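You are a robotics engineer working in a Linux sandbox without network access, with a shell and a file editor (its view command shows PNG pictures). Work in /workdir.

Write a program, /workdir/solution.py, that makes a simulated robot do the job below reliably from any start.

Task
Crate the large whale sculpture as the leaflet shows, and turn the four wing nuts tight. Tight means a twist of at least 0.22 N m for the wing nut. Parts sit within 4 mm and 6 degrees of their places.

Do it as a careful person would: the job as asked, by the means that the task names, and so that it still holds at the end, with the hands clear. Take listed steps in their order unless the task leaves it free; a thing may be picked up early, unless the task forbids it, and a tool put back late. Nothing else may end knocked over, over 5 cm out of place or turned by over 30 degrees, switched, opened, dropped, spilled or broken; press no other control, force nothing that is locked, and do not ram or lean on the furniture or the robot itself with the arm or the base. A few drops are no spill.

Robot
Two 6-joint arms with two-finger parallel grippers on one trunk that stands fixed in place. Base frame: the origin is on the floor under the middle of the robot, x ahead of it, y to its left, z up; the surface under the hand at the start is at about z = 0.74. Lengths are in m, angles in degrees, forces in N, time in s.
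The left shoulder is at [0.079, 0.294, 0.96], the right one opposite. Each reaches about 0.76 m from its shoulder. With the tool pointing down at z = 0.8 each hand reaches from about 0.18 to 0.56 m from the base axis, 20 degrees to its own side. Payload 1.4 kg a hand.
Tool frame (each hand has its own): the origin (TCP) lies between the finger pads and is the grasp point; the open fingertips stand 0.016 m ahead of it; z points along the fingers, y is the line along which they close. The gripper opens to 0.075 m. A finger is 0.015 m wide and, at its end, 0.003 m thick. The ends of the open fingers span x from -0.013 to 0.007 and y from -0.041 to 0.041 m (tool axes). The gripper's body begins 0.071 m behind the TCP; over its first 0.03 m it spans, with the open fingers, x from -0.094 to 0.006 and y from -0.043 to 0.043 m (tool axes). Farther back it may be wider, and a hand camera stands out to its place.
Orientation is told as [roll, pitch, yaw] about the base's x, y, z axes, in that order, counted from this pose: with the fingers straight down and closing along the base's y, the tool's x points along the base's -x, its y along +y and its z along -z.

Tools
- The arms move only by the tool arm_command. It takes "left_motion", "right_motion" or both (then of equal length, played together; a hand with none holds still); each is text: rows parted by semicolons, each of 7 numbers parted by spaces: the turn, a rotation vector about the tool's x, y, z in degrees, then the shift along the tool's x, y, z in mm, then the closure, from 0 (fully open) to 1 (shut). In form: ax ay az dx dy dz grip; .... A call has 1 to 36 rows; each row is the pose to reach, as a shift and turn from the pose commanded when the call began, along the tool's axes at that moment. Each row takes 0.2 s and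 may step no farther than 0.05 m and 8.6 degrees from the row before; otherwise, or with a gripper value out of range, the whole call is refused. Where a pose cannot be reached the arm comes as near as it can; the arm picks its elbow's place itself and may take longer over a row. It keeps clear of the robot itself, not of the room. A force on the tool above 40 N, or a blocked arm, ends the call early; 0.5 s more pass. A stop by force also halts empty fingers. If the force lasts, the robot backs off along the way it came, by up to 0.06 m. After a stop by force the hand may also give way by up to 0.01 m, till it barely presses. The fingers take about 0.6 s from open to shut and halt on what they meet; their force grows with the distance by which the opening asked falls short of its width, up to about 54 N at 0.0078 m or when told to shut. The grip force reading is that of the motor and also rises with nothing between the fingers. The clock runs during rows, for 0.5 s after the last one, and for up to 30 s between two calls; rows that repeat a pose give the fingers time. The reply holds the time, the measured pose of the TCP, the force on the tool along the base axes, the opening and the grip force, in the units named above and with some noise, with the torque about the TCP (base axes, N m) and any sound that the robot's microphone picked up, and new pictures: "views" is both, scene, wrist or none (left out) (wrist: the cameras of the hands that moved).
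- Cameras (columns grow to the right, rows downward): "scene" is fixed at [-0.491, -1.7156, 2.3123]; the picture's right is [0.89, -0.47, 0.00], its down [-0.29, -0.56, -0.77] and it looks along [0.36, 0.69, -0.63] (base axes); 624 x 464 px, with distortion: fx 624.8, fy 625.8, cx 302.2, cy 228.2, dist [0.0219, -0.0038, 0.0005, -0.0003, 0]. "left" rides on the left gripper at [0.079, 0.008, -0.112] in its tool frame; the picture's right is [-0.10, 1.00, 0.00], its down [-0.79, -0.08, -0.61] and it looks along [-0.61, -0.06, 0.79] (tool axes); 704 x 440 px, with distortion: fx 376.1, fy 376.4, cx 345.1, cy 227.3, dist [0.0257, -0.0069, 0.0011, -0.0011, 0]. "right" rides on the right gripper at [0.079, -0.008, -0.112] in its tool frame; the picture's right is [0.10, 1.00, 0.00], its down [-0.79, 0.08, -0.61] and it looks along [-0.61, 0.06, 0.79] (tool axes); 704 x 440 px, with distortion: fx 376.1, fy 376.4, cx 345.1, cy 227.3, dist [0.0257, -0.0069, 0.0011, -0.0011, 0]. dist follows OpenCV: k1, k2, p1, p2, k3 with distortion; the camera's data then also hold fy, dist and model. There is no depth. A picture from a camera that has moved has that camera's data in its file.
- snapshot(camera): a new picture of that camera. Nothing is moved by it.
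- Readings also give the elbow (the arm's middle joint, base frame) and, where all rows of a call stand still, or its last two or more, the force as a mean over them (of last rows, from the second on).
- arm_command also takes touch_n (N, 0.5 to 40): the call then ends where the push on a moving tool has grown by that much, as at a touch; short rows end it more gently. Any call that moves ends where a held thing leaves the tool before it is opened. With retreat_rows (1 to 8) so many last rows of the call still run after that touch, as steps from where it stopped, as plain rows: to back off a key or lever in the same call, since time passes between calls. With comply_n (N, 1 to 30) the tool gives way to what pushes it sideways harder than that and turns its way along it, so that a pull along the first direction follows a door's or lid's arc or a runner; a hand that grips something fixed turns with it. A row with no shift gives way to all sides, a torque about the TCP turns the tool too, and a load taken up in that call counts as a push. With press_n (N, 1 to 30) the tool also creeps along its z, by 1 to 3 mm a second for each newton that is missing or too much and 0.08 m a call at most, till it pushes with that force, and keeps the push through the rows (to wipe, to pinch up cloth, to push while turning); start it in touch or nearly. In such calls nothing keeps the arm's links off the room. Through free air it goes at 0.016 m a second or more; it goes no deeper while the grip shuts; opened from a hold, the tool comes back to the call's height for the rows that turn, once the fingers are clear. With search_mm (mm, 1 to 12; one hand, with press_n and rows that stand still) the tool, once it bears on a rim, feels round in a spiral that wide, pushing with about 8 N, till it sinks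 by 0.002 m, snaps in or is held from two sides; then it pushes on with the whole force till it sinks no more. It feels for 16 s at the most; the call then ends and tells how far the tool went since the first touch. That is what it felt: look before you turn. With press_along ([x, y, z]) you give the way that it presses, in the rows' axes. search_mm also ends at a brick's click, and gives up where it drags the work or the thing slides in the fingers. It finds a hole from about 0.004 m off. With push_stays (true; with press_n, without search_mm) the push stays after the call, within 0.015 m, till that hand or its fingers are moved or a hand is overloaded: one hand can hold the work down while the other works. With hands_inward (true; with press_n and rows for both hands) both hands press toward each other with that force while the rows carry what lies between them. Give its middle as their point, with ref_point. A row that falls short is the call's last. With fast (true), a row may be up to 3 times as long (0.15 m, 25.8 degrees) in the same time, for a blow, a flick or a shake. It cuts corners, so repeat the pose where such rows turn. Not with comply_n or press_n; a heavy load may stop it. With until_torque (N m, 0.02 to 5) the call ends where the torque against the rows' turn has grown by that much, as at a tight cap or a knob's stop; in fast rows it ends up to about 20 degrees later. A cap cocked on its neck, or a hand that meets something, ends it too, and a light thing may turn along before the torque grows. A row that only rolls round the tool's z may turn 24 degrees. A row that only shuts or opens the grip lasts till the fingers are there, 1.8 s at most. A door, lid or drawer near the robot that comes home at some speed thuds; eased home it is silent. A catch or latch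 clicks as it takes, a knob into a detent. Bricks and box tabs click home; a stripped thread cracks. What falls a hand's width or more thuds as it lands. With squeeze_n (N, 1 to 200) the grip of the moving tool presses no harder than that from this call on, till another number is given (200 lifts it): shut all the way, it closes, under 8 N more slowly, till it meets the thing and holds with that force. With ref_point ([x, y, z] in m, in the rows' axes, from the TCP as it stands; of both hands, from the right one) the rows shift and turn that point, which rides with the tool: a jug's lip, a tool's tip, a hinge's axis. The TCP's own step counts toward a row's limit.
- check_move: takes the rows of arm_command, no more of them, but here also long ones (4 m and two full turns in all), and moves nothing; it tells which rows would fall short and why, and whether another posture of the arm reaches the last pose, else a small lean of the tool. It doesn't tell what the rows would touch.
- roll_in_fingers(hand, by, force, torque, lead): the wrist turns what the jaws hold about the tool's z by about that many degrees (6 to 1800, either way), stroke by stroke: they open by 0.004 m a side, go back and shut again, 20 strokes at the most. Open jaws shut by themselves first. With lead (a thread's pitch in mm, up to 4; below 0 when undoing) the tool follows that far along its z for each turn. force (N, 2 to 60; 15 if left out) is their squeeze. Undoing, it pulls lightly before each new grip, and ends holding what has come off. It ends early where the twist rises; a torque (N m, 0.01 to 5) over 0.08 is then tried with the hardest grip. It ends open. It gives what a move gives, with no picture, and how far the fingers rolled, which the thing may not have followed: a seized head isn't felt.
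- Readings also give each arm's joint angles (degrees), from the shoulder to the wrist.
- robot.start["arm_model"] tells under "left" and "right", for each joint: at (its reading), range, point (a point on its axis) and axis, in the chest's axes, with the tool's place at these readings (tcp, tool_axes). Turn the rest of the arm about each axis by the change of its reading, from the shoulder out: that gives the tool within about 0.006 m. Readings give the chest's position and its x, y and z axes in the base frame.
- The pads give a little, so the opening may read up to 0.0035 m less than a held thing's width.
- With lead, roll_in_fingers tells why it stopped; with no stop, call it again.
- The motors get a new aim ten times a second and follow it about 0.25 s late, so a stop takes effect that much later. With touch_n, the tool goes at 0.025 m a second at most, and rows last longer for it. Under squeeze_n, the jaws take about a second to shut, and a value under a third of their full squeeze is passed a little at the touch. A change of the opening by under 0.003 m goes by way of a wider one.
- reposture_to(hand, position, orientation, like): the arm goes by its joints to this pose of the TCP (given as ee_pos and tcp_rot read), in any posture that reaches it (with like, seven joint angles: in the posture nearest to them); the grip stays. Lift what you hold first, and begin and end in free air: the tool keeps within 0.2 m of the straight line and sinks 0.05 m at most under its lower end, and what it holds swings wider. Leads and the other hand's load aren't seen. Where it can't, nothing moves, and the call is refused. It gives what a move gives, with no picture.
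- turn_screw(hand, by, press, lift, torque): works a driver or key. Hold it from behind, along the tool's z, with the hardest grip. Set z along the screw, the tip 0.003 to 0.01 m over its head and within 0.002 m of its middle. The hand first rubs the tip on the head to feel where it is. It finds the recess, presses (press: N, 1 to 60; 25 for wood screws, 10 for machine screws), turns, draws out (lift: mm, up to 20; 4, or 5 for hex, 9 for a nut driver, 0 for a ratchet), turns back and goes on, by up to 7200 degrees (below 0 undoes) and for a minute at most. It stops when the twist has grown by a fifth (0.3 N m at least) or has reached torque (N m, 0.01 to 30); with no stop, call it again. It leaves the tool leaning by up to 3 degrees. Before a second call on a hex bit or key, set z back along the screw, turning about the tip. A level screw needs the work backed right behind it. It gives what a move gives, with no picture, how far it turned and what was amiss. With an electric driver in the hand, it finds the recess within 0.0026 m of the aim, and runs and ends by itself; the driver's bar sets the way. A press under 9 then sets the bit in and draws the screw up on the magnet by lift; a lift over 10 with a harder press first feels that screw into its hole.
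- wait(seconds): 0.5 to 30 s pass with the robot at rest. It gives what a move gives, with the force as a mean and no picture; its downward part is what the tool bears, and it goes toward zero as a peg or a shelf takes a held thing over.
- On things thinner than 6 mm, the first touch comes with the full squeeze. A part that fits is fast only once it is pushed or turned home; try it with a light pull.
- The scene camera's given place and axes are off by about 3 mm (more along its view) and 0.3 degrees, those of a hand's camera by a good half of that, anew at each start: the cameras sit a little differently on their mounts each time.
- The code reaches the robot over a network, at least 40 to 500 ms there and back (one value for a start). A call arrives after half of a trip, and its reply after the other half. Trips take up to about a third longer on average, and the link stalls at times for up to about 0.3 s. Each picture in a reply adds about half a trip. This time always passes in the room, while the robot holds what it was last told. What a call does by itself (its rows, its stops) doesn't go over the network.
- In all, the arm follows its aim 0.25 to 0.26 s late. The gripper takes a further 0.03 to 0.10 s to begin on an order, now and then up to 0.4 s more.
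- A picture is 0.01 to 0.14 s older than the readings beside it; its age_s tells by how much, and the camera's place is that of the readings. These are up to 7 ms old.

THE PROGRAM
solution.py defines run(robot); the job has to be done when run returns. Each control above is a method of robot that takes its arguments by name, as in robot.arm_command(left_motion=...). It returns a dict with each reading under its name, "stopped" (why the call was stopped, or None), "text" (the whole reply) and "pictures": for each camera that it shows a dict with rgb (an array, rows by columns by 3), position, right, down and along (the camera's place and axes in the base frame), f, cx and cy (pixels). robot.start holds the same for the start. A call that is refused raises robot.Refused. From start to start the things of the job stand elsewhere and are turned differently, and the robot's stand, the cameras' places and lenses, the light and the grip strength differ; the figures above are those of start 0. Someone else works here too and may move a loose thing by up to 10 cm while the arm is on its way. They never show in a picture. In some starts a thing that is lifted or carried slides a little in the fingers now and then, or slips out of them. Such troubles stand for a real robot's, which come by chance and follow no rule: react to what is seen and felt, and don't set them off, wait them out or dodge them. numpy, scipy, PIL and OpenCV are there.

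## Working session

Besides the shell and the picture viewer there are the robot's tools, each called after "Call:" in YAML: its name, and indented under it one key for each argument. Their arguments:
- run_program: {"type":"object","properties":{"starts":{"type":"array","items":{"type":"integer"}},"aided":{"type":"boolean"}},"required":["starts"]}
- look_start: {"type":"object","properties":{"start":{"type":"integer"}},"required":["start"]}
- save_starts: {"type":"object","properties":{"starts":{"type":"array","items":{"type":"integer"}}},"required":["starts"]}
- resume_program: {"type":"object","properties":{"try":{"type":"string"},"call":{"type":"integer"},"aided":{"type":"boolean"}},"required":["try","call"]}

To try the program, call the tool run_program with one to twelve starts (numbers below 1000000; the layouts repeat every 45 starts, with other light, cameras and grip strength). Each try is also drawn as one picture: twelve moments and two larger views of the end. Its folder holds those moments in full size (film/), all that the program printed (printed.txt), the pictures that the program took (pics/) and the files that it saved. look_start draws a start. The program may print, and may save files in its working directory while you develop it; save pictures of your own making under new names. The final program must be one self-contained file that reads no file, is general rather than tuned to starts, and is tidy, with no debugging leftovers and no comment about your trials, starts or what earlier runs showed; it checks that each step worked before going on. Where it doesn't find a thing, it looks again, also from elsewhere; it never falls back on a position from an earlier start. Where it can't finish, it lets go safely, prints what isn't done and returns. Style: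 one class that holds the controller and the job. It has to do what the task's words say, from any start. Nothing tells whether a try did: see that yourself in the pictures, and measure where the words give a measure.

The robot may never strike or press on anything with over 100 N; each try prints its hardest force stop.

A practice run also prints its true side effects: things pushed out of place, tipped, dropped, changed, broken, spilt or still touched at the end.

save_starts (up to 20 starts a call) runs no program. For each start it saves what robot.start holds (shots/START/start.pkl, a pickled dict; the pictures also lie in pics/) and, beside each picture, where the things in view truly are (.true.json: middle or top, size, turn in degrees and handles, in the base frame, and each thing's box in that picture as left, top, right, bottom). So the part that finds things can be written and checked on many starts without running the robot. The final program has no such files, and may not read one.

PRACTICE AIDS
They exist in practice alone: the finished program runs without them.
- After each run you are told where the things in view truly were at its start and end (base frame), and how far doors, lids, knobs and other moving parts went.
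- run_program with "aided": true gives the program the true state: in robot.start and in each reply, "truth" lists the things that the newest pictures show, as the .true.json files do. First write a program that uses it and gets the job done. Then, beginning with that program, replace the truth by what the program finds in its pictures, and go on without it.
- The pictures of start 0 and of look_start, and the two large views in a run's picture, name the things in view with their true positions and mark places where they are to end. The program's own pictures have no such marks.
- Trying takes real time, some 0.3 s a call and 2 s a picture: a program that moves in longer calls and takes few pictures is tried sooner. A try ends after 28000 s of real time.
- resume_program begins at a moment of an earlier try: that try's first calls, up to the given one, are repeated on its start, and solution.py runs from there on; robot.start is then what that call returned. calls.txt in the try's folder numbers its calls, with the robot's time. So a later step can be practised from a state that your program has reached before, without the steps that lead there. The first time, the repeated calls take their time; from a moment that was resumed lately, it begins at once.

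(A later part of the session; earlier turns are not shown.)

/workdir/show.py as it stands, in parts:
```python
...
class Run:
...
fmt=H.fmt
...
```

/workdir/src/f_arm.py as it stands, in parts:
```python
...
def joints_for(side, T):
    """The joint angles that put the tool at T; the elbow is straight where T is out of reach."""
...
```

Call:
resume_program:
  try: "016_start8"
  call: 286

```text
start 8: the program ran to its end; ended at 1639 s after 581 calls; force stops 0; side effects: crate slat short is still touched; picture: runs/029_start8/film.png
truly, at the start (base frame, m): foam cradle middle [0.561, 0.03, 0.758], turned 168.0 degrees; foam cradle middle [0.53, -0.169, 0.758], turned 77.0 degrees; large whale sculpture middle [0.601, 0.342, 0.761], turned -160.0 degrees; corner post middle [0.434, -0.201, 0.787], turned -114.0 degrees; corner post middle [0.34, -0.238, 0.787], turned 93.0 degrees; corner post middle [0.579, -0.341, 0.787], turned -77.0 degrees; corner post middle [0.61, -0.145, 0.787], turned 56.0 degrees; long slat middle [0.323, 0.275, 0.768], turned 0.0 degrees; long slat middle [0.323, 0.241, 0.768], turned 0.0 degrees; long slat middle [0.323, 0.207, 0.768], turned 0.0 degrees; long slat middle [0.323, 0.173, 0.768], turned 0.0 degrees; short slat middle [0.411, 0.459, 0.768], turned -5.0 degrees; short slat middle [0.408, 0.425, 0.768], turned -5.0 degrees; short slat middle [0.406, 0.392, 0.768], turned -5.0 degrees; short slat middle [0.403, 0.358, 0.768], turned -5.0 degrees; crate lid middle [0.369, -0.463, 0.756], turned -179.0 degrees
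truly, at the end (base frame, m): foam cradle middle [0.263, -0.024, 0.782], turned -175.0 degrees; foam cradle middle [0.259, 0.063, 0.779], turned 5.0 degrees; large whale sculpture middle [0.26, 0.058, 0.805], turned -88.0 degrees; corner post middle [0.187, 0.153, 0.809], turned -85.0 degrees; corner post middle [0.209, -0.083, 0.848], turned 5.0 degrees; corner post middle [0.336, -0.07, 0.821], turned 139.0 degrees; corner post middle [0.313, 0.165, 0.808], turned -176.0 degrees; long slat middle [0.199, 0.035, 0.815], turned -84.0 degrees; long slat middle [0.319, 0.047, 0.788], turned -87.0 degrees; long slat middle [0.187, 0.035, 0.788], turned -91.0 degrees; long slat middle [0.305, 0.046, 0.815], turned -94.0 degrees; short slat middle [0.25, 0.159, 0.788], turned 5.0 degrees; short slat middle [0.274, 0.037, 0.906], turned -19.0 degrees; short slat middle [0.249, 0.159, 0.833], turned 5.0 degrees; short slat middle [0.266, -0.067, 0.77], turned 8.0 degrees; crate lid middle [0.437, -0.009, 0.768], turned -84.0 degrees
resumed /workdir/runs/016_start8/ck_low_286.pkl 535.4 535.4
lower slats: the long slat does not go into its place
lid: the lid cannot be found again
lid: the lid cannot be found again
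lid: the lid cannot be found again
lid: the lid cannot be found again
lid: the lid cannot be found again
lid: the lid cannot be found again
lid: the lid cannot be found again
lid: the lid cannot be found again
()
         ~^^
  File "solution.py", line 7, in job
    for name in list(J.steps)[3:]: J.do_step(name)
                                   ~~~~~~~~~^^^^^^
  File "all.py", line 2129, in do_step
    raise RuntimeError(f"the {name} could not be put right")
RuntimeError: the lid could not be put right

[867 1639] end cpu 162 wall 2367
```

```bash
cd /workdir && grep -v '  track' runs/029_start8/trace.txt | cut -c1-200 | head -220
```

```text
[286 535] MOVE long slat (-84.7 253.2 -21.5|-0.6 -0.1 -0.1) left tilt 18/18 skew 0 pinch [ 0.  0. 30.] cost 2.8 seat (63.0 0.0 15.0|0.0 0.0 -90.0)
[290 546] settle 2.17 in 0
[293 550] settle 2.44 in 2
[294 552] grip w 7.1
[303 569] peck [ 2.3 -0.  -0.3] [2.3 0.6 0.2] F [ 3. -3.  0.] w 7.1
[306 575] peck [-0.8  0.8  1.4] [-1.  -0.5 -6. ] F [ 3. -2.  0.] w 7.1
[309 581] peck [ 0.6 -0.  -0.1] [ 0.6 -1.2 -5.5] F [-3.  2. -0.] w 7.1
[312 586] peck [-1.2 -0.1 -0. ] [-1.3 -1.1 -6.4] F [2. 0. 2.] w 7.1
[315 592] peck [-0.6 -0.4 -0.1] [-0.7 -1.  -6.4] F [ 2. -0.  2.] w 7.1
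[318 598] peck [-1.2 -0.4 -0.2] [-1.4 -1.7 -8.3] F [ 2. -0.  2.] w 7.1
[321 603] peck [-0.4 -0.8 -0.3] [-0.6 -1.7 -8.5] F [-0.  1.  1.] w 7.1
[324 609] peck [-1.  -0.8 -0.2] [-1.2 -1.9 -9.5] F [ 3. -2.  2.] w 7.1
[327 615] peck [ 4.6 31.7  3.3] [  1.   -4.3 -13.7] F [-3.  1. -1.] w 7.1
[330 620] peck [ 3.1 33.   7.8] [ -1.1  -4.6 -12.9] F [ 2. -3.  1.] w 7.3
[333 626] peck [ 3.3 36.4 11.2] [ -1.9  -4.6 -13.4] F [-4.  1. -1.] w 7.3
[336 632] peck [ 2.5 35.3 12. ] [ -2.5  -4.3 -12.8] F [ 1. -2.  1.] w 7.3
[339 638] peck [ 1.7 34.1 13.8] [ -2.9  -3.9 -10.4] F [-2.  0. -1.] w 7.1
[342 643] peck [ 2.1 35.5 13.9] [-2.7 -3.6 -9. ] F [ 3. -2.  1.] w 7.1
[345 649] peck [ 5.2 35.1 11.3] [ 1.2 -1.6 -8.5] F [ 0. -1. -0.] w 7.1
[348 655] peck [ 4.2 30.2  1.6] [  1.1  -4.5 -10.8] F [ 2. -3.  2.] w 7.1
[351 661] peck [ 4.8 33.2 12.2] [  0.2  -4.6 -11.2] F [-1. -2.  1.] w 7.1
[354 667] peck [ 4.7 34.7 12.2] [ -0.   -4.1 -11.1] F [-3. -0. -1.] w 7.1
[357 673] peck [ 4.5 35.7 14.7] [-0.3 -3.5 -8.3] F [-4.  1. -1.] w 7.1
[360 678] peck [ 4.  35.7 15. ] [-0.8 -3.5 -8.3] F [-2.  0. -1.] w 7.1
[363 684] peck [-1.3  0.6  5.7] [-1.6 -0.1 -5.4] F [ 2. -1.  1.] w 7.1
[366 690] peck [ 5.  35.8  1.9] [  1.3  -1.9 -12. ] F [ 0. -1.  0.] w 7.1
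[369 696] peck [ 5.4 37.7  5.7] [  1.   -2.1 -12.4] F [ 2. -3.  2.] w 7.1
[372 702] peck [ 5.5 37.9  7. ] [  1.   -1.7 -12.3] F [-3.  0.  0.] w 7.1
[375 708] peck [ 5.7 38.1  7.4] [  1.1  -1.7 -12.6] F [ 1. -3.  2.] w 7.1
[378 713] peck [ 5.7 38.4  6.9] [  1.2  -1.6 -12.9] F [ 0. -1.  2.] w 7.3
[381 719] peck [ 6.  39.4  6.6] [  1.2  -1.8 -13. ] F [-4.  2. -0.] w 7.3
[384 725] peck [ 5.6 38.   7.8] [  1.   -1.8 -13.1] F [-4.  1. -1.] w 7.3
[387 730] peck [ 5.7 38.4  7.2] [  1.1  -1.8 -13.2] F [ 0. -2.  1.] w 7.3
[390 736] peck [ 5.8 38.7  7.1] [  1.2  -1.6 -13.3] F [-4.  1. -0.] w 7.3
[393 742] TROUBLE RuntimeError('the long slat does not go into its place') put_in
[400 759] down [-1.2 -0.5  2.4] [-0.   0.2  0.2] F [-0.  3.  2.] w 6.9
[403 763] MOVE long slat (-153.5 -45.5 -26.3|-0.5 -0.0 -89.0) left tilt 18/18 skew 0 pinch [-25.   0.  30.] cost 1.1 seat (63.0 0.0 0.0|0.0 0.0 -90.0)
[408 772] settle 0.97 in 1
[411 775] settle 0.58 in 2
[412 777] grip w 7.1
[421 794] peck [0.5 0.4 4.5] [0.5 0.6 5.6] F [ 2. -2.  0.] w 7.1
[424 799] peck [-0.7  0.2 -0. ] [-0.9 -0.3 -8.3] F [ 0. -1. -0.] w 7.1
[427 805] peck [ 1.3 -1.  -3. ] [ 1.3 -0.6 -7. ] F [-3.  2. -1.] w 7.1
[428 810] bottom [ 0.2  0.3 -0.2] [ 0.   0.1 -0. ] F [-2.  1.  3.] w 7.1
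[432 816]   search long slat True [ 0.31  2.35  3.9   3.21 -0.36 -0.05]
[432 816] left [-0.4  1.1 -0.1] [ 2.8 -0.  -0.1] F [-1. -0. -1.] w 15.9
[432 816] MOVE short slat (2.4 473.6 -19.7|0.4 -0.2 -4.8) left tilt 24/24 skew 0 pinch [ 0.  0. 30.] cost 1.1 seat (0.0 118.0 0.0|0.0 0.0 0.0)
[436 825] settle 1.97 in 0
[439 830] settle 1.69 in 2
[440 831] grip w 7.0
[449 848] peck [ 0.4 -1.2  4.6] [ 0.4 -0.9  4.2] F [-0. -0.  1.] w 7.0
[452 854] peck [-0.7  0.7 -6.9] [-0.9  0.9 -0.5] F [0. 0. 1.] w 7.0
[455 860] peck [ -1.3  -0.2 -10. ] [-1.3 -0.1 -6.3] F [-1.  1. -0.] w 7.0
[456 865] bottom [-0.2  1.  -0. ] [ 0.  -0.1  0.1] F [-1. -0.  4.] w 7.0
[460 871]   search short slat True [ 1.36 -1.15 -2.1  -2.17 -0.73 -0.74]
[460 871] left [ 1.5 -0.4 -1.5] [-2.  -0.9 -0.6] F [ 1. -1. -0.] w 16.2
[460 871] MOVE short slat (-5.3 370.8 -20.4|0.4 -0.1 -4.8) left tilt 36/36 skew 0 pinch [12.  0. 30.] cost 3.7 seat (0.0 -118.0 30.0|0.0 0.0 0.0)
[466 883] settle 3.61 in 1
[469 887] settle 1.49 in 2
[470 888] grip w 7.3
[479 907] peck [ 3.5 -3.4  4.5] [ 3.5 -3.9  5.9] F [ 1. -1.  0.] w 7.2
[482 913] peck [ 4.6 -1.3 -1.7] [ 4.2 -0.1  7.4] F [ 1. -1.  0.] w 7.2
[485 919] peck [ -0.2   0.4 -10.7] [-0.4  0.8 -3.7] F [ 1. -1.  1.] w 7.2
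[486 923] bottom [-0.1  0.4 32.8] [ 0.  -0.3  0.4] F [-0. -0.  1.] w 7.2
[490 929]   search short slat True [  0.66  -0.51 -28.56   1.38  -0.21  -0.84]
[490 929] left [0.1 0.9 0.5] [ 1.5 -0.4 -0.5] F [ 2. -3.  0.] w 16.0
[490 929] MOVE long slat (-86.2 286.7 -20.4|-0.5 -0.3 -0.1) left tilt 1/0 skew 0 pinch [ 0.  0. 30.] cost 0.0 seat (-63.0 0.0 44.0|0.0 0.0 -90.0)
[495 940] settle 2.10 in 1
[498 944] settle 1.10 in 2
[499 945] grip w 7.0
[508 966] peck [1.8 0.5 1.4] [ 1.8 -1.2  1.2] F [ 2. -3. -0.] w 7.0
[511 971] peck [ 3.7 -1.4 -6.8] [ 3.6 -1.3  0.3] F [ 0. -0.  0.] w 7.0
[514 977] peck [-0.1 -2.1 -9.8] [-0.2 -2.1 -4.6] F [ 2. -2.  0.] w 7.0
[515 980] bottom [ 0.6  1.1 -0.2] [ 0.3 -0.5 -0.2] F [-0.  1.  2.] w 7.0
[519 986]   search long slat True [ 1.32  3.57  6.76  4.55 -0.1   0.15]
[519 986] left [-0.3  2.4 -0.2] [ 4.1  0.1 -0.1] F [-0. -0. -1.] w 16.1
[519 986] MOVE long slat (-86.8 184.0 -20.2|-0.6 -0.2 0.1) left tilt 18/18 skew 0 pinch [ 0.  0. 30.] cost 0.9 seat (63.0 0.0 44.0|0.0 0.0 -90.0)
[523 996] settle 1.84 in 0
[524 998] settle 0.43 in 0
[525 1000] grip w 7.1
[534 1018] peck [-0.2 -0.6  4.7] [-0.2  0.5  6.1] F [ 2. -1.  0.] w 7.1
[537 1024] peck [-1.1 -0.8 -5.7] [ -1.2   0.2 -12.6] F [ 4. -3.  0.] w 7.1
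[538 1028] bottom [ 1.1  1.5 -1.1] [ 0.3 -0.1 -0.4] F [-3.  1.  3.] w 7.1
[542 1034]   search long slat True [-0.12  0.11  0.69  3.09  0.43  0.16]
[542 1034] left [0.7 2.2 0.6] [ 3.5  0.2 -0.1] F [ 1. -1. -1.] w 16.2
[542 1034] MOVE short slat (-2.9 404.4 -20.3|0.4 -0.1 -4.8) left tilt 6/6 skew 0 pinch [ 0.  0. 30.] cost 0.0 seat (0.0 118.0 44.0|0.0 0.0 0.0)
[547 1045] settle 0.72 in 1
[550 1049] settle 0.65 in 2
[551 1050] grip w 7.0
[560 1067] peck [ 0.6 -1.3  5.7] [ 0.6 -1.   6.4] F [-1.  0. -0.] w 7.0
[563 1073] peck [ 0.4 -0.4 -5.6] [ 0.3 -0.5 -1.8] F [ 0. -0.  0.] w 7.0
[566 1079] peck [ -0.5   0.3 -10.2] [-0.6  0.2 -3.7] F [-2.  1. -0.] w 7.0
[567 1082] bottom [ 1.6 -0.2  1.3] [-0.1 -0.2 -0.9] F [-3.  1.  5.] w 7.0
[571 1089]   search short slat True [ 0.02  1.11 -0.91  0.6  -0.44  0.31]
[571 1089] left [1.6 0.3 1.6] [ 0.4 -0.8 -0.6] F [ 0.  0. -1.] w 15.9
[571 1089] MOVE short slat (-0.2 438.5 -20.1|0.4 -0.1 -4.9) left tilt 36/36 skew 0 pinch [ 0.  0. 30.] cost 0.4 seat (0.0 -118.0 44.0|0.0 0.0 0.0)
[575 1098] settle 0.80 in 0
[578 1102] settle 1.17 in 2
[579 1103] grip w 6.9
[588 1121] peck [-0.5  2.5  2.4] [-0.5  2.4  1.7] F [ 1. -1.  0.] w 6.8
[591 1127] peck [ 1.   0.4 -5.2] [0.8 0.4 2.4] F [ 1. -2.  0.] w 6.8
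[594 1132] peck [-0.9 -0.  -7.9] [-1.   0.8 -5. ] F [-2.  3. -1.] w 6.8
[595 1136] bottom [-0.2  0.1  0.8] [0.  0.2 0.3] F [0. 0. 3.] w 6.8
[596 1138] SHORT ["left hand out of reach, approached as far as the arm can: row 1 (row 1: the arm can't take that pose from this posture; short by 0.0 m and 3.0 degrees)"]
[599 1142]   search short slat True [-1.04  1.73 -0.42  1.16 -0.57 -0.14]
[599 1142] left [-1.6  2.5  1.1] [ 1.3 -0.3  0.1] F [ 2. -3. -0.] w 15.8
[599 1142] MOVE lid (-40.0 -450.2 -25.6|-0.1 0.0 1.2) right tilt 0/0 skew 0 pinch [ 0.  0. 23.] cost 0.0 seat (0.0 0.0 90.2|0.0 0.0 90.0)
[604 1154] settle 1.28 in 1
[607 1158] settle 2.71 in 2
[608 1160] grip w 21.8
[617 1179] peck [ 2.5 -2.6 -2.7] [ 2.5 -1.6 -0.9] F [ 3.  2. -2.] w 21.8
[620 1185] peck [ 1.7 -4.1 -5.1] [ 1.6 -2.7 -3.4] F [ 0.  0. -1.] w 21.8
[623 1190] peck [  0.4  -1.3 -12.3] [  0.4  -0.9 -11.9] F [-0. -0. -2.] w 21.8
[624 1193] bottom [ 0.3 -1.2 -9.9] [-0.3 -0.   0.1] F [-3. -3. -2.] w 21.8
[628 1199]   search lid False [0. 0. 0. 0. 0. 0.]
[628 1199] left [ 1.4 -2.2 -7.3] [-0.5 -0.2  0.1] F [-2. -2. -1.] w 28.5
[634 1210] detect lid 0.0s
[640 1218] detect lid 0.1s
[646 1227] detect lid 0.6s
[659 1253] detect lid 3.4s
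[667 1270] detect lid 4.2s
[667 1270] TROUBLE RuntimeError('the lid cannot be found again') advance
[671 1280] detect lid 0.0s
[675 1286] detect lid 0.1s
[680 1294] detect lid 0.9s
[688 1308] detect lid 1.4s
[696 1323] detect lid 3.6s
[696 1323] TROUBLE RuntimeError('the lid cannot be found again') advance
[700 1333] detect lid 0.0s
[704 1338] detect lid 0.1s
[708 1345] detect lid 1.6s
[716 1359] detect lid 2.3s
[724 1375] detect lid 3.7s
[724 1375] TROUBLE RuntimeError('the lid cannot be found again') advance
[728 1385] detect lid 0.0s
[732 1391] detect lid 0.1s
[736 1397] detect lid 0.3s
[744 1410] detect lid 2.7s
[755 1429] detect lid 3.5s
[755 1429] TROUBLE RuntimeError('the lid cannot be found again') advance
[759 1439] detect lid 0.0s
[763 1445] detect lid 0.1s
[767 1452] detect lid 1.1s
[775 1466] detect lid 2.1s
[783 1481] detect lid 3.9s
[783 1481] TROUBLE RuntimeError('the lid cannot be found again') advance
[787 1492] detect lid 0.0s
[791 1498] detect lid 0.1s
[795 1505] detect lid 1.5s
[803 1519] detect lid 2.2s
[811 1535] detect lid 3.9s
[811 1535] TROUBLE RuntimeError('the lid cannot be found again') advance
[815 1545] detect lid 0.0s
[819 1552] detect lid 0.1s
[823 1558] detect lid 1.5s
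[831 1572] detect lid 2.1s
[839 1587] detect lid 3.6s
[839 1587] TROUBLE RuntimeError('the lid cannot be found again') advance
[843 1596] detect lid 0.0s
[847 1603] detect lid 0.1s
[851 1609] detect lid 0.2s
[859 1623] detect lid 2.4s
[867 1639] detect lid 3.7s
[867 1639] TROUBLE RuntimeError('the lid cannot be found again') advance
[867 1639] Traceback (most recent call last):
  File "/workdir/harness.py", line 84, in guarded
    try: f()
         ~^^
  File "solution.py", line 7, in job
    for name in list(J.steps)[3:]: J.do_step(name)
                                   ~~~~~~~~~^^^^^^
  File "all.py", line 2129, in do_step
    raise RuntimeError(f"the {name} could not be put right")
RuntimeError: the lid could not be put right

[867 1639] end cpu 162 wall 2367
```

View /workdir/runs/029_start8/film.png

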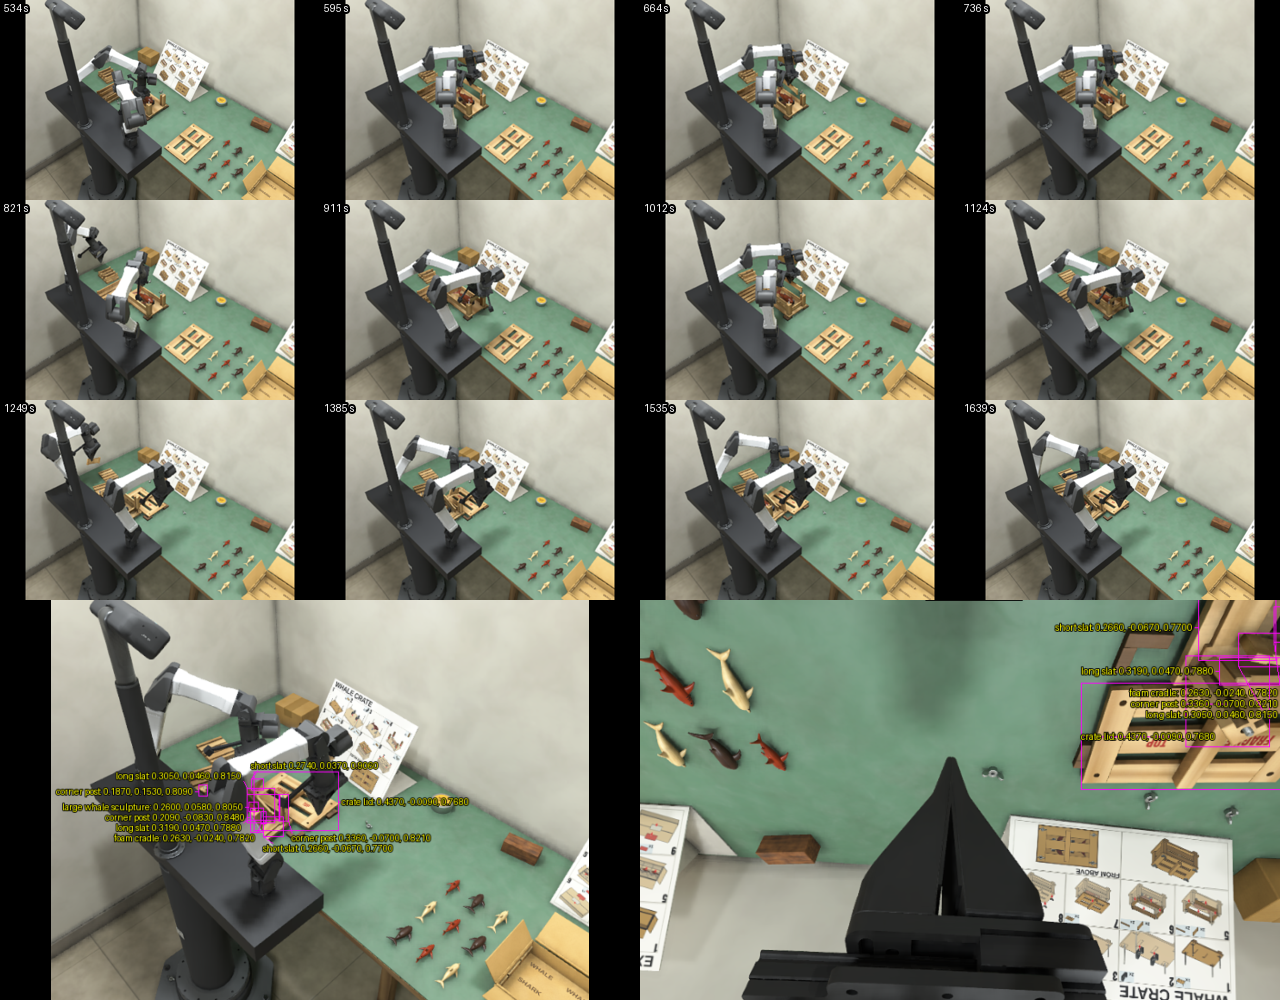

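```bash
cd /workdir && cat show.py && awk -F'[][ ]' '$2>=594 && $2<=636' runs/029_start8/trace.txt | cut -c1-170 && python show.py 029_start8 596-634 4 0.45
```

```text
from dev import *
import harness as H
class Run:
    def __init__(s,name,kit=None):
        s.dir='/workdir/runs/'+name; s.kit=kit or make_kit(); s.log,s.shots=H.loads(open(s.dir+'/log.pkl','rb').read(),s.kit)
    def view(s,sh):
        if isinstance(sh,int): sh=[x for x in s.shots if x['n']==sh][0]
        N=[e[0] for e in s.log if 'views' in e[2]]; F=sorted(glob.glob(s.dir+'/pics/*.png'),key=lambda f:int(f.split('/')[-1].split('_')[0]))[-len(N):]
        f=F[N.index(sh['n'])][:-4]; assert f.endswith(sh['arm'])
        p=json.load(open(f+'.json')); p=p.get('camera',p)
        p['rgb']=cv2.imread(f+'.png')[...,::-1]; p.setdefault('f',p.get('fx'))
        v=make_view(p); v.T=sh['T']; v.free=cv2.imdecode(sh['free'],0); v.sh=sh; v.rgb=p['rgb']; v.items=[(pt.shape,T) for pt,T in sh['things']]; v.arm=Record(mat=None)
        return v
    def state(s,name='end'):
        f=sorted(glob.glob(s.dir+'/ck_%s_*.pkl'%name))[-1] if not name.endswith('.pkl') else s.dir+'/'+name
        J=Crater.__new__(Crater); vars(J).update(H.loads(open(f,'rb').read(),s.kit)); J.kit=s.kit; J.room=room_shape(); J.stand=stand_shape()
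        for arm in J.arms: arm.balls=hand_balls(arm.side)
        return J
fmt=H.fmt
if __name__=='__main__':
    # show.py run n1,n2,.. [cols] [scale] [crop x0,y0,x1,y1] [raw]
    R=Run(sys.argv[1]); a=sys.argv[2]
    ns=[x['n'] for x in R.shots if int(a.split('-')[0])<=x['n']<=int(a.split('-')[1])] if '-' in a else [int(x) for x in a.split(',')]
    cols=int(sys.argv[3]) if len(sys.argv)>3 else 3; sc=float(sys.argv[4]) if len(sys.argv)>4 else 0.7
    crop=[int(x) for x in sys.argv[5].split(',')] if len(sys.argv)>5 and ',' in sys.argv[5] else None
    ims=[]
    for n in ns:
        v=R.view(n); ims.append(draw(v,[] if 'raw' in sys.argv else v.items,max(sc,1),crop,rgb=v.rgb,mask='mask' in sys.argv))
    sheet(ims,'/workdir/tmp/a.png',cols,min(sc,1),ns)
[594 1132]   track left base ok share 0.92 seen 21 sur 2 [-0.48  0.17 -0.29  0.04  0.05 -0.03]
[594 1132]   track left post ok share 0.72 seen 47 sur 1 [ 0.01  0.14  0.04 -0.02 -0.02 -0.05]
[594 1132]   track left post ok share 0.98 seen 54 sur 1 [-0.23  0.07  0.02  0.02  0.04 -0.03]
[594 1132]   track right short slat ok share 0.88 seen 87 sur 0 [ 0.19  0.1   0.03  0.07 -0.06  0.02]
[594 1132]   track left short slat ok share 0.95 seen 24 sur 1 [ 0.19 -0.03 -0.07 -0.17  0.15  0.03]
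[594 1132] peck [-0.9 -0.  -7.9] [-1.   0.8 -5. ] F [-2.  3. -1.] w 6.8
[595 1136] bottom [-0.2  0.1  0.8] [0.  0.2 0.3] F [0. 0. 3.] w 6.8
[596 1138] SHORT ["left hand out of reach, approached as far as the arm can: row 1 (row 1: the arm can't take that pose from this posture; short by 0.0 m and 3.0 degrees)
[598 1141]   track right base ok share 0.76 seen 100 sur 0 [-0.13 -0.07  0.2   0.02 -0.    0.02]
[598 1141]   track right post ok share 0.74 seen 67 sur 2 [-0.24  0.25  0.34 -0.31 -0.39  0.1 ]
[598 1141]   track right post ok share 0.81 seen 97 sur 2 [-0.16  0.09  0.26 -0.04  0.28 -0.95]
[599 1142]   track left base ok share 0.88 seen 16 sur 2 [-0.03 -0.58  0.42  0.   -0.03 -0.13]
[599 1142]   track left post ok share 0.88 seen 72 sur 7 [-1.23 -0.5   0.14 -0.72  0.53  1.16]
[599 1142]   track left post ok share 0.87 seen 34 sur 1 [ 0.12  0.14 -0.62  0.06  0.06 -0.03]
[599 1142]   track right short slat ok share 0.90 seen 53 sur 1 [-0.51  0.79 -0.14  1.57 -0.61  0.48]
[599 1142]   track left short slat ok share 0.79 seen 28 sur 0 [ 0.04  0.03 -0.04 -0.12  0.   -0.03]
[599 1142]   search short slat True [-1.04  1.73 -0.42  1.16 -0.57 -0.14]
[599 1142] left [-1.6  2.5  1.1] [ 1.3 -0.3  0.1] F [ 2. -3. -0.] w 15.8
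[599 1142] MOVE lid (-40.0 -450.2 -25.6|-0.1 0.0 1.2) right tilt 0/0 skew 0 pinch [ 0.  0. 23.] cost 0.0 seat (0.0 0.0 90.2|0.0 0.0 90.0)
[601 1150]   track right lid ok share 0.95 seen 384 sur 8 [14.89 -0.65  1.25  0.27 -0.88 -0.77]
[603 1153]   track right lid ok share 0.92 seen 358 sur 6 [ 2.35  3.17  0.63  0.06 -0.08  0.32]
[604 1154] settle 1.28 in 1
[607 1158] settle 2.71 in 2
[608 1160] grip w 21.8
[610 1162]   track right lid ok share 0.87 seen 289 sur 0 [-0.02 -0.49  0.26  0.2   0.04 -0.01]
[613 1173]   track left base NO share 0.24 seen 30 sur 2 [0. 0. 0. 0. 0. 0.]
[613 1173]   track left post NO share 0.19 seen 24 sur 0 [0. 0. 0. 0. 0. 0.]
[613 1173]   track left post NO share 0.44 seen 25 sur 1 [0. 0. 0. 0. 0. 0.]
[614 1174]   track right post NO share 0.40 seen 8 sur 21 [0. 0. 0. 0. 0. 0.]
[614 1174]   track right post NO share 0.37 seen 26 sur 0 [0. 0. 0. 0. 0. 0.]
[614 1174]   track left lid ok share 0.87 seen 450 sur 22 [-7.42  4.34 -5.68  1.46 -0.24  0.24]
[614 1174]   track right lid ok share 0.87 seen 287 sur 5 [-0.1  -0.56  1.52 -0.49  0.41 -0.24]
[616 1178]   track left base NO share 0.02 seen 15 sur 0 [0. 0. 0. 0. 0. 0.]
[616 1178]   track left post NO share 0.19 seen 14 sur 0 [0. 0. 0. 0. 0. 0.]
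[616 1178]   track left post NO share 0.13 seen 57 sur 11 [0. 0. 0. 0. 0. 0.]
[617 1179]   track right post NO share 0.34 seen 25 sur 0 [0. 0. 0. 0. 0. 0.]
[617 1179]   track left lid ok share 0.90 seen 440 sur 8 [-0.47  0.93 -1.1   0.3  -0.11  0.74]
[617 1179]   track right lid ok share 0.87 seen 288 sur 1 [ 0.03  0.02  0.1   0.08  0.05 -0.04]
[617 1179] peck [ 2.5 -2.6 -2.7] [ 2.5 -1.6 -0.9] F [ 3.  2. -2.] w 21.8
[619 1183]   track left post NO share 0.08 seen 12 sur 0 [0. 0. 0. 0. 0. 0.]
[619 1183]   track left post NO share 0.21 seen 58 sur 1 [0. 0. 0. 0. 0. 0.]
[620 1185]   track right post NO share 0.37 seen 21 sur 2 [0. 0. 0. 0. 0. 0.]
[620 1185]   track left lid ok share 0.91 seen 440 sur 3 [ 0.78  0.04  0.13  0.02 -0.1   0.21]
[620 1185]   track right lid ok share 0.87 seen 288 sur 0 [ 0.02 -0.09  0.05 -0.07  0.02 -0.04]
[620 1185] peck [ 1.7 -4.1 -5.1] [ 1.6 -2.7 -3.4] F [ 0.  0. -1.] w 21.8
[622 1189]   track left base ok share 0.71 seen 22 sur 6 [ 1.8   1.24  1.84  0.06 -0.22  0.05]
[622 1189]   track left post NO share 0.19 seen 32 sur 0 [0. 0. 0. 0. 0. 0.]
[623 1190]   track right base NO share 0.49 seen 16 sur 2 [0. 0. 0. 0. 0. 0.]
[623 1190]   track right post NO share 0.20 seen 12 sur 3 [0. 0. 0. 0. 0. 0.]
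[623 1190]   track left lid ok share 0.90 seen 432 sur 10 [ 0.68 -0.12  1.64 -0.2  -0.18  0.27]
[623 1190]   track right lid ok share 0.87 seen 284 sur 8 [-0.03  0.15 -0.88  0.15  0.03 -0.05]
[623 1190] peck [  0.4  -1.3 -12.3] [  0.4  -0.9 -11.9] F [-0. -0. -2.] w 21.8
[624 1193] bottom [ 0.3 -1.2 -9.9] [-0.3 -0.   0.1] F [-3. -3. -2.] w 21.8
[627 1197]   track left base NO share 0.01 seen 53 sur 0 [0. 0. 0. 0. 0. 0.]
[628 1199]   track right base NO share 0.13 seen 46 sur 2 [0. 0. 0. 0. 0. 0.]
[628 1199]   track right post NO share 0.29 seen 13 sur 3 [0. 0. 0. 0. 0. 0.]
[628 1199]   search lid False [0. 0. 0. 0. 0. 0.]
[628 1199] left [ 1.4 -2.2 -7.3] [-0.5 -0.2  0.1] F [-2. -2. -1.] w 28.5
[631 1207]   track right base NO share 0.28 seen 279 sur 4 [0. 0. 0. 0. 0. 0.]
[634 1210]   track right base NO share 0.34 seen 276 sur 29 [0. 0. 0. 0. 0. 0.]
[634 1210] detect lid 0.0s
```

View /workdir/tmp/a.png

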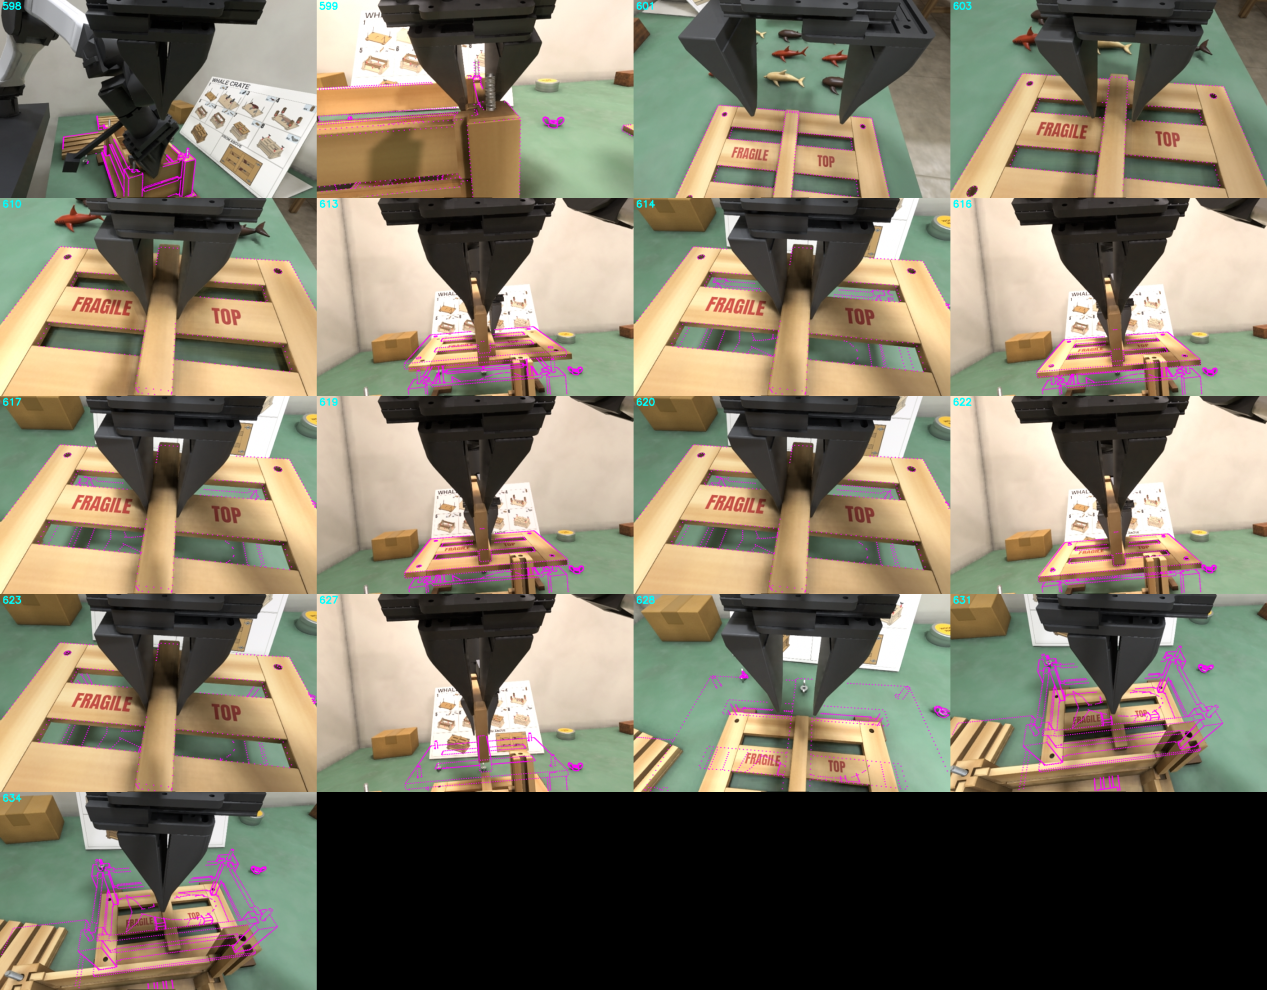

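```bash
cd /workdir && cat > t_log.py <<'EOF'
from show import *
R=Run(sys.argv[1]); a,b=map(int,sys.argv[2].split('-'))
for n,c,args,r,tools,aims in R.log:
    if a<=n<=b:
        side='left' if 'left_motion' in args else 'right'; k=side=='right'
        rows=args.get(side+'_motion','').split(';')
        print(n,'%.0f'%r['clock'],c,side,len(rows),'g',rows[-1].split()[-1:] ,{k:v for k,v in args.items() if 'motion' not in k},fmt(tools[k]),'q',np.delete(r[side+'_joint angles'],2),'F',r[side+'_wrist_force'],'w %.1f'%(r[side+'_gripper_width']*1e3),r['stopped'] or '', [l[:200] for l in r['text'].split('\n') if 'out of reach' in l or 'sound' in l.lower()] or '')
EOF
python t_log.py 029_start8 592-614; python show.py 029_start8 593,594,598,599 2 0.9 raw
```

```text
592 1130 arm_command left 9 g ['1.000'] {} (-6.2 -118.0 114.7|179.9 38.0 -179.3) q [ 57.5  51.7  55.4  48.8 121.1  53.1] F [-1.1, 2.5, -1.0] w 6.8  
593 1131 arm_command right 1 g ['1.000'] {'views': 'wrist'} (-99.0 -276.0 271.5|-179.7 40.1 -122.0) q [-16.  -17.4 108.8  71.1  49.9 -64.3] F [0.9, 0.4, 0.5] w 0.2  
594 1132 arm_command left 1 g ['1.000'] {'views': 'wrist'} (-6.1 -118.0 114.6|179.9 38.0 -179.3) q [ 57.5  51.7  55.4  48.8 121.1  53.1] F [-1.8, 3.0, -0.5] w 6.8  
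595 1136 arm_command left 11 g ['1.000'] {} (-3.4 -118.1 76.2|179.9 36.3 -179.6) q [ 56.8  54.5  58.7  43.5 119.4  52.6] F [0.5, 0.4, 3.4] w 6.8  
596 1138 arm_command left 1 g ['0.791'] {} (-3.7 -117.5 76.8|179.8 36.3 -179.7) q [ 56.9  54.4  58.6  43.8 119.4  52.6] F [-1.1, 2.3, -0.8] w 15.9  ["left hand out of reach, approached as far as the arm can: row 1 (row 1: the arm can't take that pose from this posture; short by 0.0 m and 3.0 degrees)"]
597 1140 arm_command left 5 g ['0.791'] {} (-27.0 -112.7 81.8|-179.2 36.2 -179.2) q [ 58.9  49.   67.1  40.9 119.6  54.7] F [2.0, -2.7, 0.0] w 15.8  
598 1141 arm_command right 1 g ['1.000'] {'views': 'wrist'} (-98.5 -276.2 271.0|-179.9 40.1 -122.1) q [-16.  -17.4 108.8  71.1  49.9 -64.3] F [0.1, -1.0, 0.6] w 0.2  
599 1142 arm_command left 1 g ['0.791'] {'views': 'wrist'} (-27.8 -112.9 81.8|-179.3 36.1 -179.3) q [ 58.9  49.   67.1  41.  119.6  54.8] F [2.9, -3.4, -1.4] w 15.8  
600 1149 arm_command right 24 g ['0.000'] {} (-38.0 -448.9 125.7|179.7 0.6 90.2) q [-36.4  20.  100.7  55.   89.9  57.4] F [-1.5, 0.9, 0.0] w 74.9  
601 1150 arm_command right 1 g ['0.000'] {'views': 'wrist'} (-38.0 -449.2 125.6|179.7 0.6 90.1) q [-36.5  20.  100.7  54.9  89.9  57.4] F [-1.1, 1.7, 0.1] w 74.9  
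602 1152 arm_command right 4 g ['0.573'] {} (-31.3 -449.9 40.1|179.7 0.5 90.4) q [-36.   29.8 107.7  37.6  89.2  57.8] F [-0.2, 0.7, 2.2] w 32.3  
603 1153 arm_command right 1 g ['0.573'] {'views': 'wrist'} (-31.5 -449.8 40.2|179.8 0.4 90.4) q [-36.   29.8 107.7  37.7  89.2  57.8] F [-0.6, 0.1, 1.7] w 32.3  
604 1154 arm_command right 1 g ['0.573'] {} (-34.7 -449.5 37.2|180.0 -0.0 90.6) q [-35.8  30.1 108.   37.5  88.9  57.8] F [0.5, -0.9, 0.6] w 32.3  
605 1156 arm_command right 5 g ['0.573'] {} (-33.7 -448.9 3.0|179.4 0.2 90.8) q [-35.8  34.4 110.6  30.   88.7  57.6] F [0.3, -0.7, 0.8] w 32.3  
606 1157 arm_command right 1 g ['0.573'] {} (-33.5 -449.5 2.6|179.4 0.2 90.4) q [-35.9  34.5 110.5  30.3  88.7  57.9] F [-2.6, 0.7, 0.6] w 32.3  
607 1158 arm_command right 1 g ['0.573'] {} (-33.2 -450.1 2.9|179.6 0.2 91.0) q [-35.9  34.7 110.1  30.8  88.9  57.5] F [-1.5, 1.8, 0.9] w 32.3  
608 1160 arm_command right 1 g ['1.000'] {} (-33.2 -449.9 2.9|179.6 0.2 90.9) q [-35.8  34.7 110.1  30.8  89.   57.6] F [-1.4, 0.8, 0.0] w 21.8  
609 1161 arm_command right 2 g ['1.000'] {} (-32.6 -450.6 17.2|180.0 -0.0 90.3) q [-35.8  33.3 108.7  34.2  89.1  57.9] F [-1.3, -0.6, -2.6] w 21.8  
610 1162 arm_command right 1 g ['1.000'] {'views': 'wrist'} (-32.5 -450.7 17.2|179.9 -0.0 90.3) q [-35.8  33.3 108.7  34.2  89.1  57.9] F [0.1, 0.0, -3.2] w 21.8  
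611 1166 arm_command left 12 g ['1.000'] {} (-217.5 3.9 237.9|179.5 49.8 -177.4) q [ 84.4   7.7  96.   71.3 139.2  86.5] F [0.0, 1.2, -0.2] w 6.9  
612 1172 arm_command right 25 g ['1.000'] {} (3.7 -0.6 149.9|179.8 0.5 179.9) q [35.9 48.1 51.8 76.1 86.8 40.3] F [-4.5, -2.7, -3.7] w 21.8  
613 1173 arm_command left 1 g ['1.000'] {'views': 'wrist'} (-217.6 4.7 237.8|179.2 49.8 -177.6) q [ 84.4   7.7  96.1  71.4 139.2  86.5] F [-0.2, -0.9, 0.3] w 6.9  
614 1174 arm_command right 1 g ['1.000'] {'views': 'wrist'} (3.8 -0.4 149.9|179.8 0.5 179.9) q [35.9 48.1 51.8 76.1 86.8 40.2] F [-2.5, -2.6, -2.7] w 21.8  
```

View /workdir/tmp/a.png

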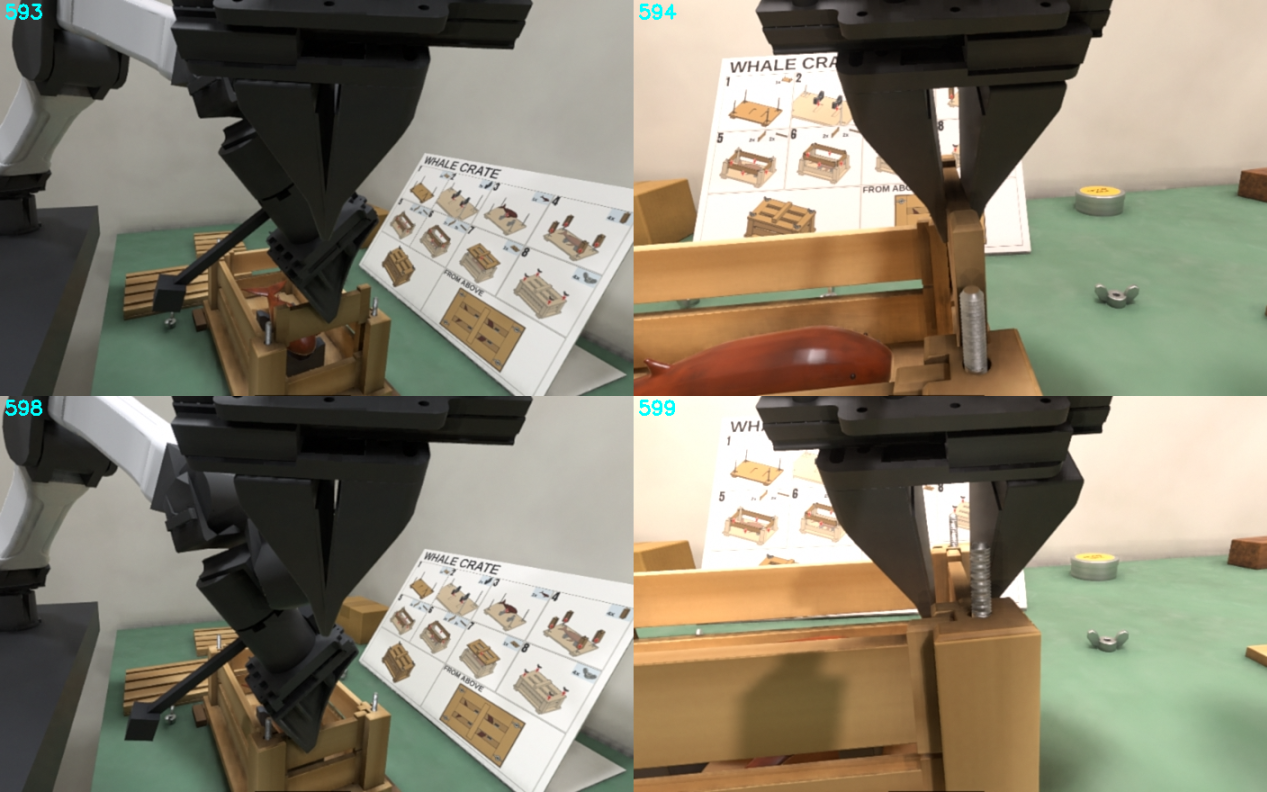

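```bash
cd /workdir && cat > t_a.py <<'EOF'
from show import *
R=Run(sys.argv[1]); a,b=map(int,sys.argv[2].split('-'))
for n,c,args,r,tools,aims in R.log:
    if a<=n<=b:
        side='left' if 'left_motion' in args else 'right'; k=side=='right'; s=1 if k else -1
        print(n,side,args.get(side+'_motion','').split(';')[-1],'\n   aim before',np.degrees(joints_for(s,aims[k])),'read',np.delete(r[side+'_joint angles'],2), r[side+'_ee_pos'])
        if len(sys.argv)>3: print([l for l in r['text'].split('\n') if ':' not in l[:28] or 'reach' in l])
EOF
python t_a.py 029_start8 592-599 t; python - <<'EOF'
import sys; sys.path.insert(0,'/workdir')
from show import *
R=Run('029_start8')
for e in R.log:
    if e[0] in (595,596): print(e[2]); print(e[3]['text'])
EOF
```

```text
592 left -0.589 3.298 -0.521 7.312 2.873 9.952 1.000 
   aim before [ 58.29  49.86  57.32  46.85 123.39  52.23] read [ 57.5  51.7  55.4  48.8 121.1  53.1] [0.4031, -0.1343, 0.884]
["left joints allow a turn about the tool's z of: [170.0, -60.0]"]
593 right 0 0 0 0 0 0 1.000 
   aim before [-16.42 -17.38 108.59  71.68  50.31 -64.65] read [-16.  -17.4 108.8  71.1  49.9 -64.3] [0.3096, -0.2916, 1.0441]
["right joints allow a turn about the tool's z of: [200.0, -50.0]"]
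594 left 0 0 0 0 0 0 1.000 
   aim before [ 57.25  52.2   54.66  49.49 120.69  53.18] read [ 57.5  51.7  55.4  48.8 121.1  53.1] [0.4032, -0.1343, 0.884]
["left joints allow a turn about the tool's z of: [170.0, -60.0]"]
595 left -1.416 3.236 1.797 36.981 9.838 41.934 1.000 
   aim before [ 57.25  52.2   54.66  49.49 120.69  53.18] read [ 56.8  54.5  58.7  43.5 119.4  52.6] [0.4051, -0.1348, 0.8451]
["left joints allow a turn about the tool's z of: [170.0, -60.0]"]
596 left 0.000 -0.000 0.000 -0.000 0.000 0.000 0.791 
   aim before [ 56.59  55.83  59.59  44.12 118.72  52.43] read [ 56.9  54.4  58.6  43.8 119.4  52.6] [0.4048, -0.1342, 0.8458]
["left hand out of reach, approached as far as the arm can: row 1 (row 1: the arm can't take that pose from this posture; short by 0.0 m and 3.0 degrees)", "left joints allow a turn about the tool's z of: [170.0, -60.0]"]
597 left 0.039 -0.143 -0.077 -0.825 -0.569 -38.883 0.791 
   aim before [ 56.72  54.22  58.02  44.26 119.71  52.66] read [ 58.9  49.   67.1  40.9 119.6  54.7] [0.3798, -0.1309, 0.8511]
["left joints allow a turn about the tool's z of: [180.0, -60.0]"]
598 right 0 0 0 0 0 0 1.000 
   aim before [-16.42 -17.38 108.59  71.68  50.31 -64.65] read [-16.  -17.4 108.8  71.1  49.9 -64.3] [0.3095, -0.2916, 1.044]
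["right joints allow a turn about the tool's z of: [200.0, -50.0]"]
599 left 0 0 0 0 0 0 0.791 
   aim before [ 58.92  49.59  59.21  48.75 120.66  55.02] read [ 58.9  49.   67.1  41.  119.6  54.8] [0.379, -0.1311, 0.8511]
["left joints allow a turn about the tool's z of: [180.0, -60.0]"]
{'left_motion': '0.017 1.001 0.372 -1.781 1.007 4.804 1.000;-0.093 1.085 0.451 3.345 1.923 10.660 1.000;-0.093 1.085 0.451 6.434 2.078 14.554 1.000;-0.092 1.085 0.451 9.523 2.233 18.449 1.000;-0.092 1.085 0.451 12.612 2.390 22.343 1.000;-0.091 1.085 0.450 15.703 2.547 26.237 1.000;-0.091 1.085 0.450 18.793 2.704 30.132 1.000;-0.090 1.084 0.450 21.884 2.863 34.026 1.000;-0.751 2.159 1.128 29.444 6.294 38.056 1.000;-1.416 3.236 1.797 36.981 9.838 41.934 1.000;-1.416 3.236 1.797 36.981 9.838 41.934 1.000'}
clock: 1136.1
left_ee_pos: [0.4051, -0.1348, 0.8451]
left_tcp_rot: [-2.9, -36.8, 2.9]
left_wrist_force: [0.5, 0.4, 3.4]
left_torque: [0.05, 0.1, -0.04]
left_gripper_width: 0.0068
left_grip_force: 51.0
left_joint angles: [56.8, 54.5, 0.0, 58.7, 43.5, 119.4, 52.6]
left_elbow: [0.1869, 0.1023, 1.1146]
right_ee_pos: [0.3095, -0.2916, 1.044]
right_tcp_rot: [-0.4, -43.2, 54.9]
right_wrist_force: [1.0, -0.8, 1.1]
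right_torque: [0.0, 0.01, 0.05]
right_gripper_width: 0.0002
right_grip_force: 34.7
right_joint angles: [-16.0, -17.4, 0.0, 108.8, 71.1, 49.9, -64.3]
right_elbow: [0.004, -0.2829, 1.2118]
left joints allow a turn about the tool's z of: [170.0, -60.0]
chest position: [0.0, 0.0002, 0.96]
chest axes: [[1.0, 0.0, 0.0], [0.0, 1.0, 0.0], [0.0, 0.0, 1.0]]
{'left_motion': '0.000 -0.000 0.000 -0.000 0.000 0.000 0.791'}
clock: 1137.8
left_ee_pos: [0.4048, -0.1342, 0.8458]
left_tcp_rot: [-2.8, -36.7, 2.8]
left_wrist_force: [-1.1, 2.3, -0.8]
left_mean force: [-1.14, 2.11, -0.44]
left_torque: [-0.02, -0.02, 0.0]
left_gripper_width: 0.0159
left_grip_force: 0.2
left_joint angles: [56.9, 54.4, 0.0, 58.6, 43.8, 119.4, 52.6]
left_elbow: [0.1878, 0.1044, 1.1154]
left hand out of reach, approached as far as the arm can: row 1 (row 1: the arm can't take that pose from this posture; short by 0.0 m and 3.0 degrees)
right_ee_pos: [0.3095, -0.2916, 1.044]
right_tcp_rot: [-0.4, -43.1, 54.9]
right_wrist_force: [1.3, -0.6, 0.2]
right_mean force: [0.75, -0.42, 0.51]
right_torque: [0.01, -0.02, -0.01]
right_gripper_width: 0.0002
right_grip_force: 34.7
right_joint angles: [-16.0, -17.4, 0.0, 108.8, 71.1, 49.9, -64.3]
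right_elbow: [0.004, -0.2829, 1.2118]
left joints allow a turn about the tool's z of: [170.0, -60.0]
chest position: [0.0, 0.0002, 0.96]
chest axes: [[1.0, 0.0, 0.0], [0.0, 1.0, 0.0], [0.0, 0.0, 1.0]]
```

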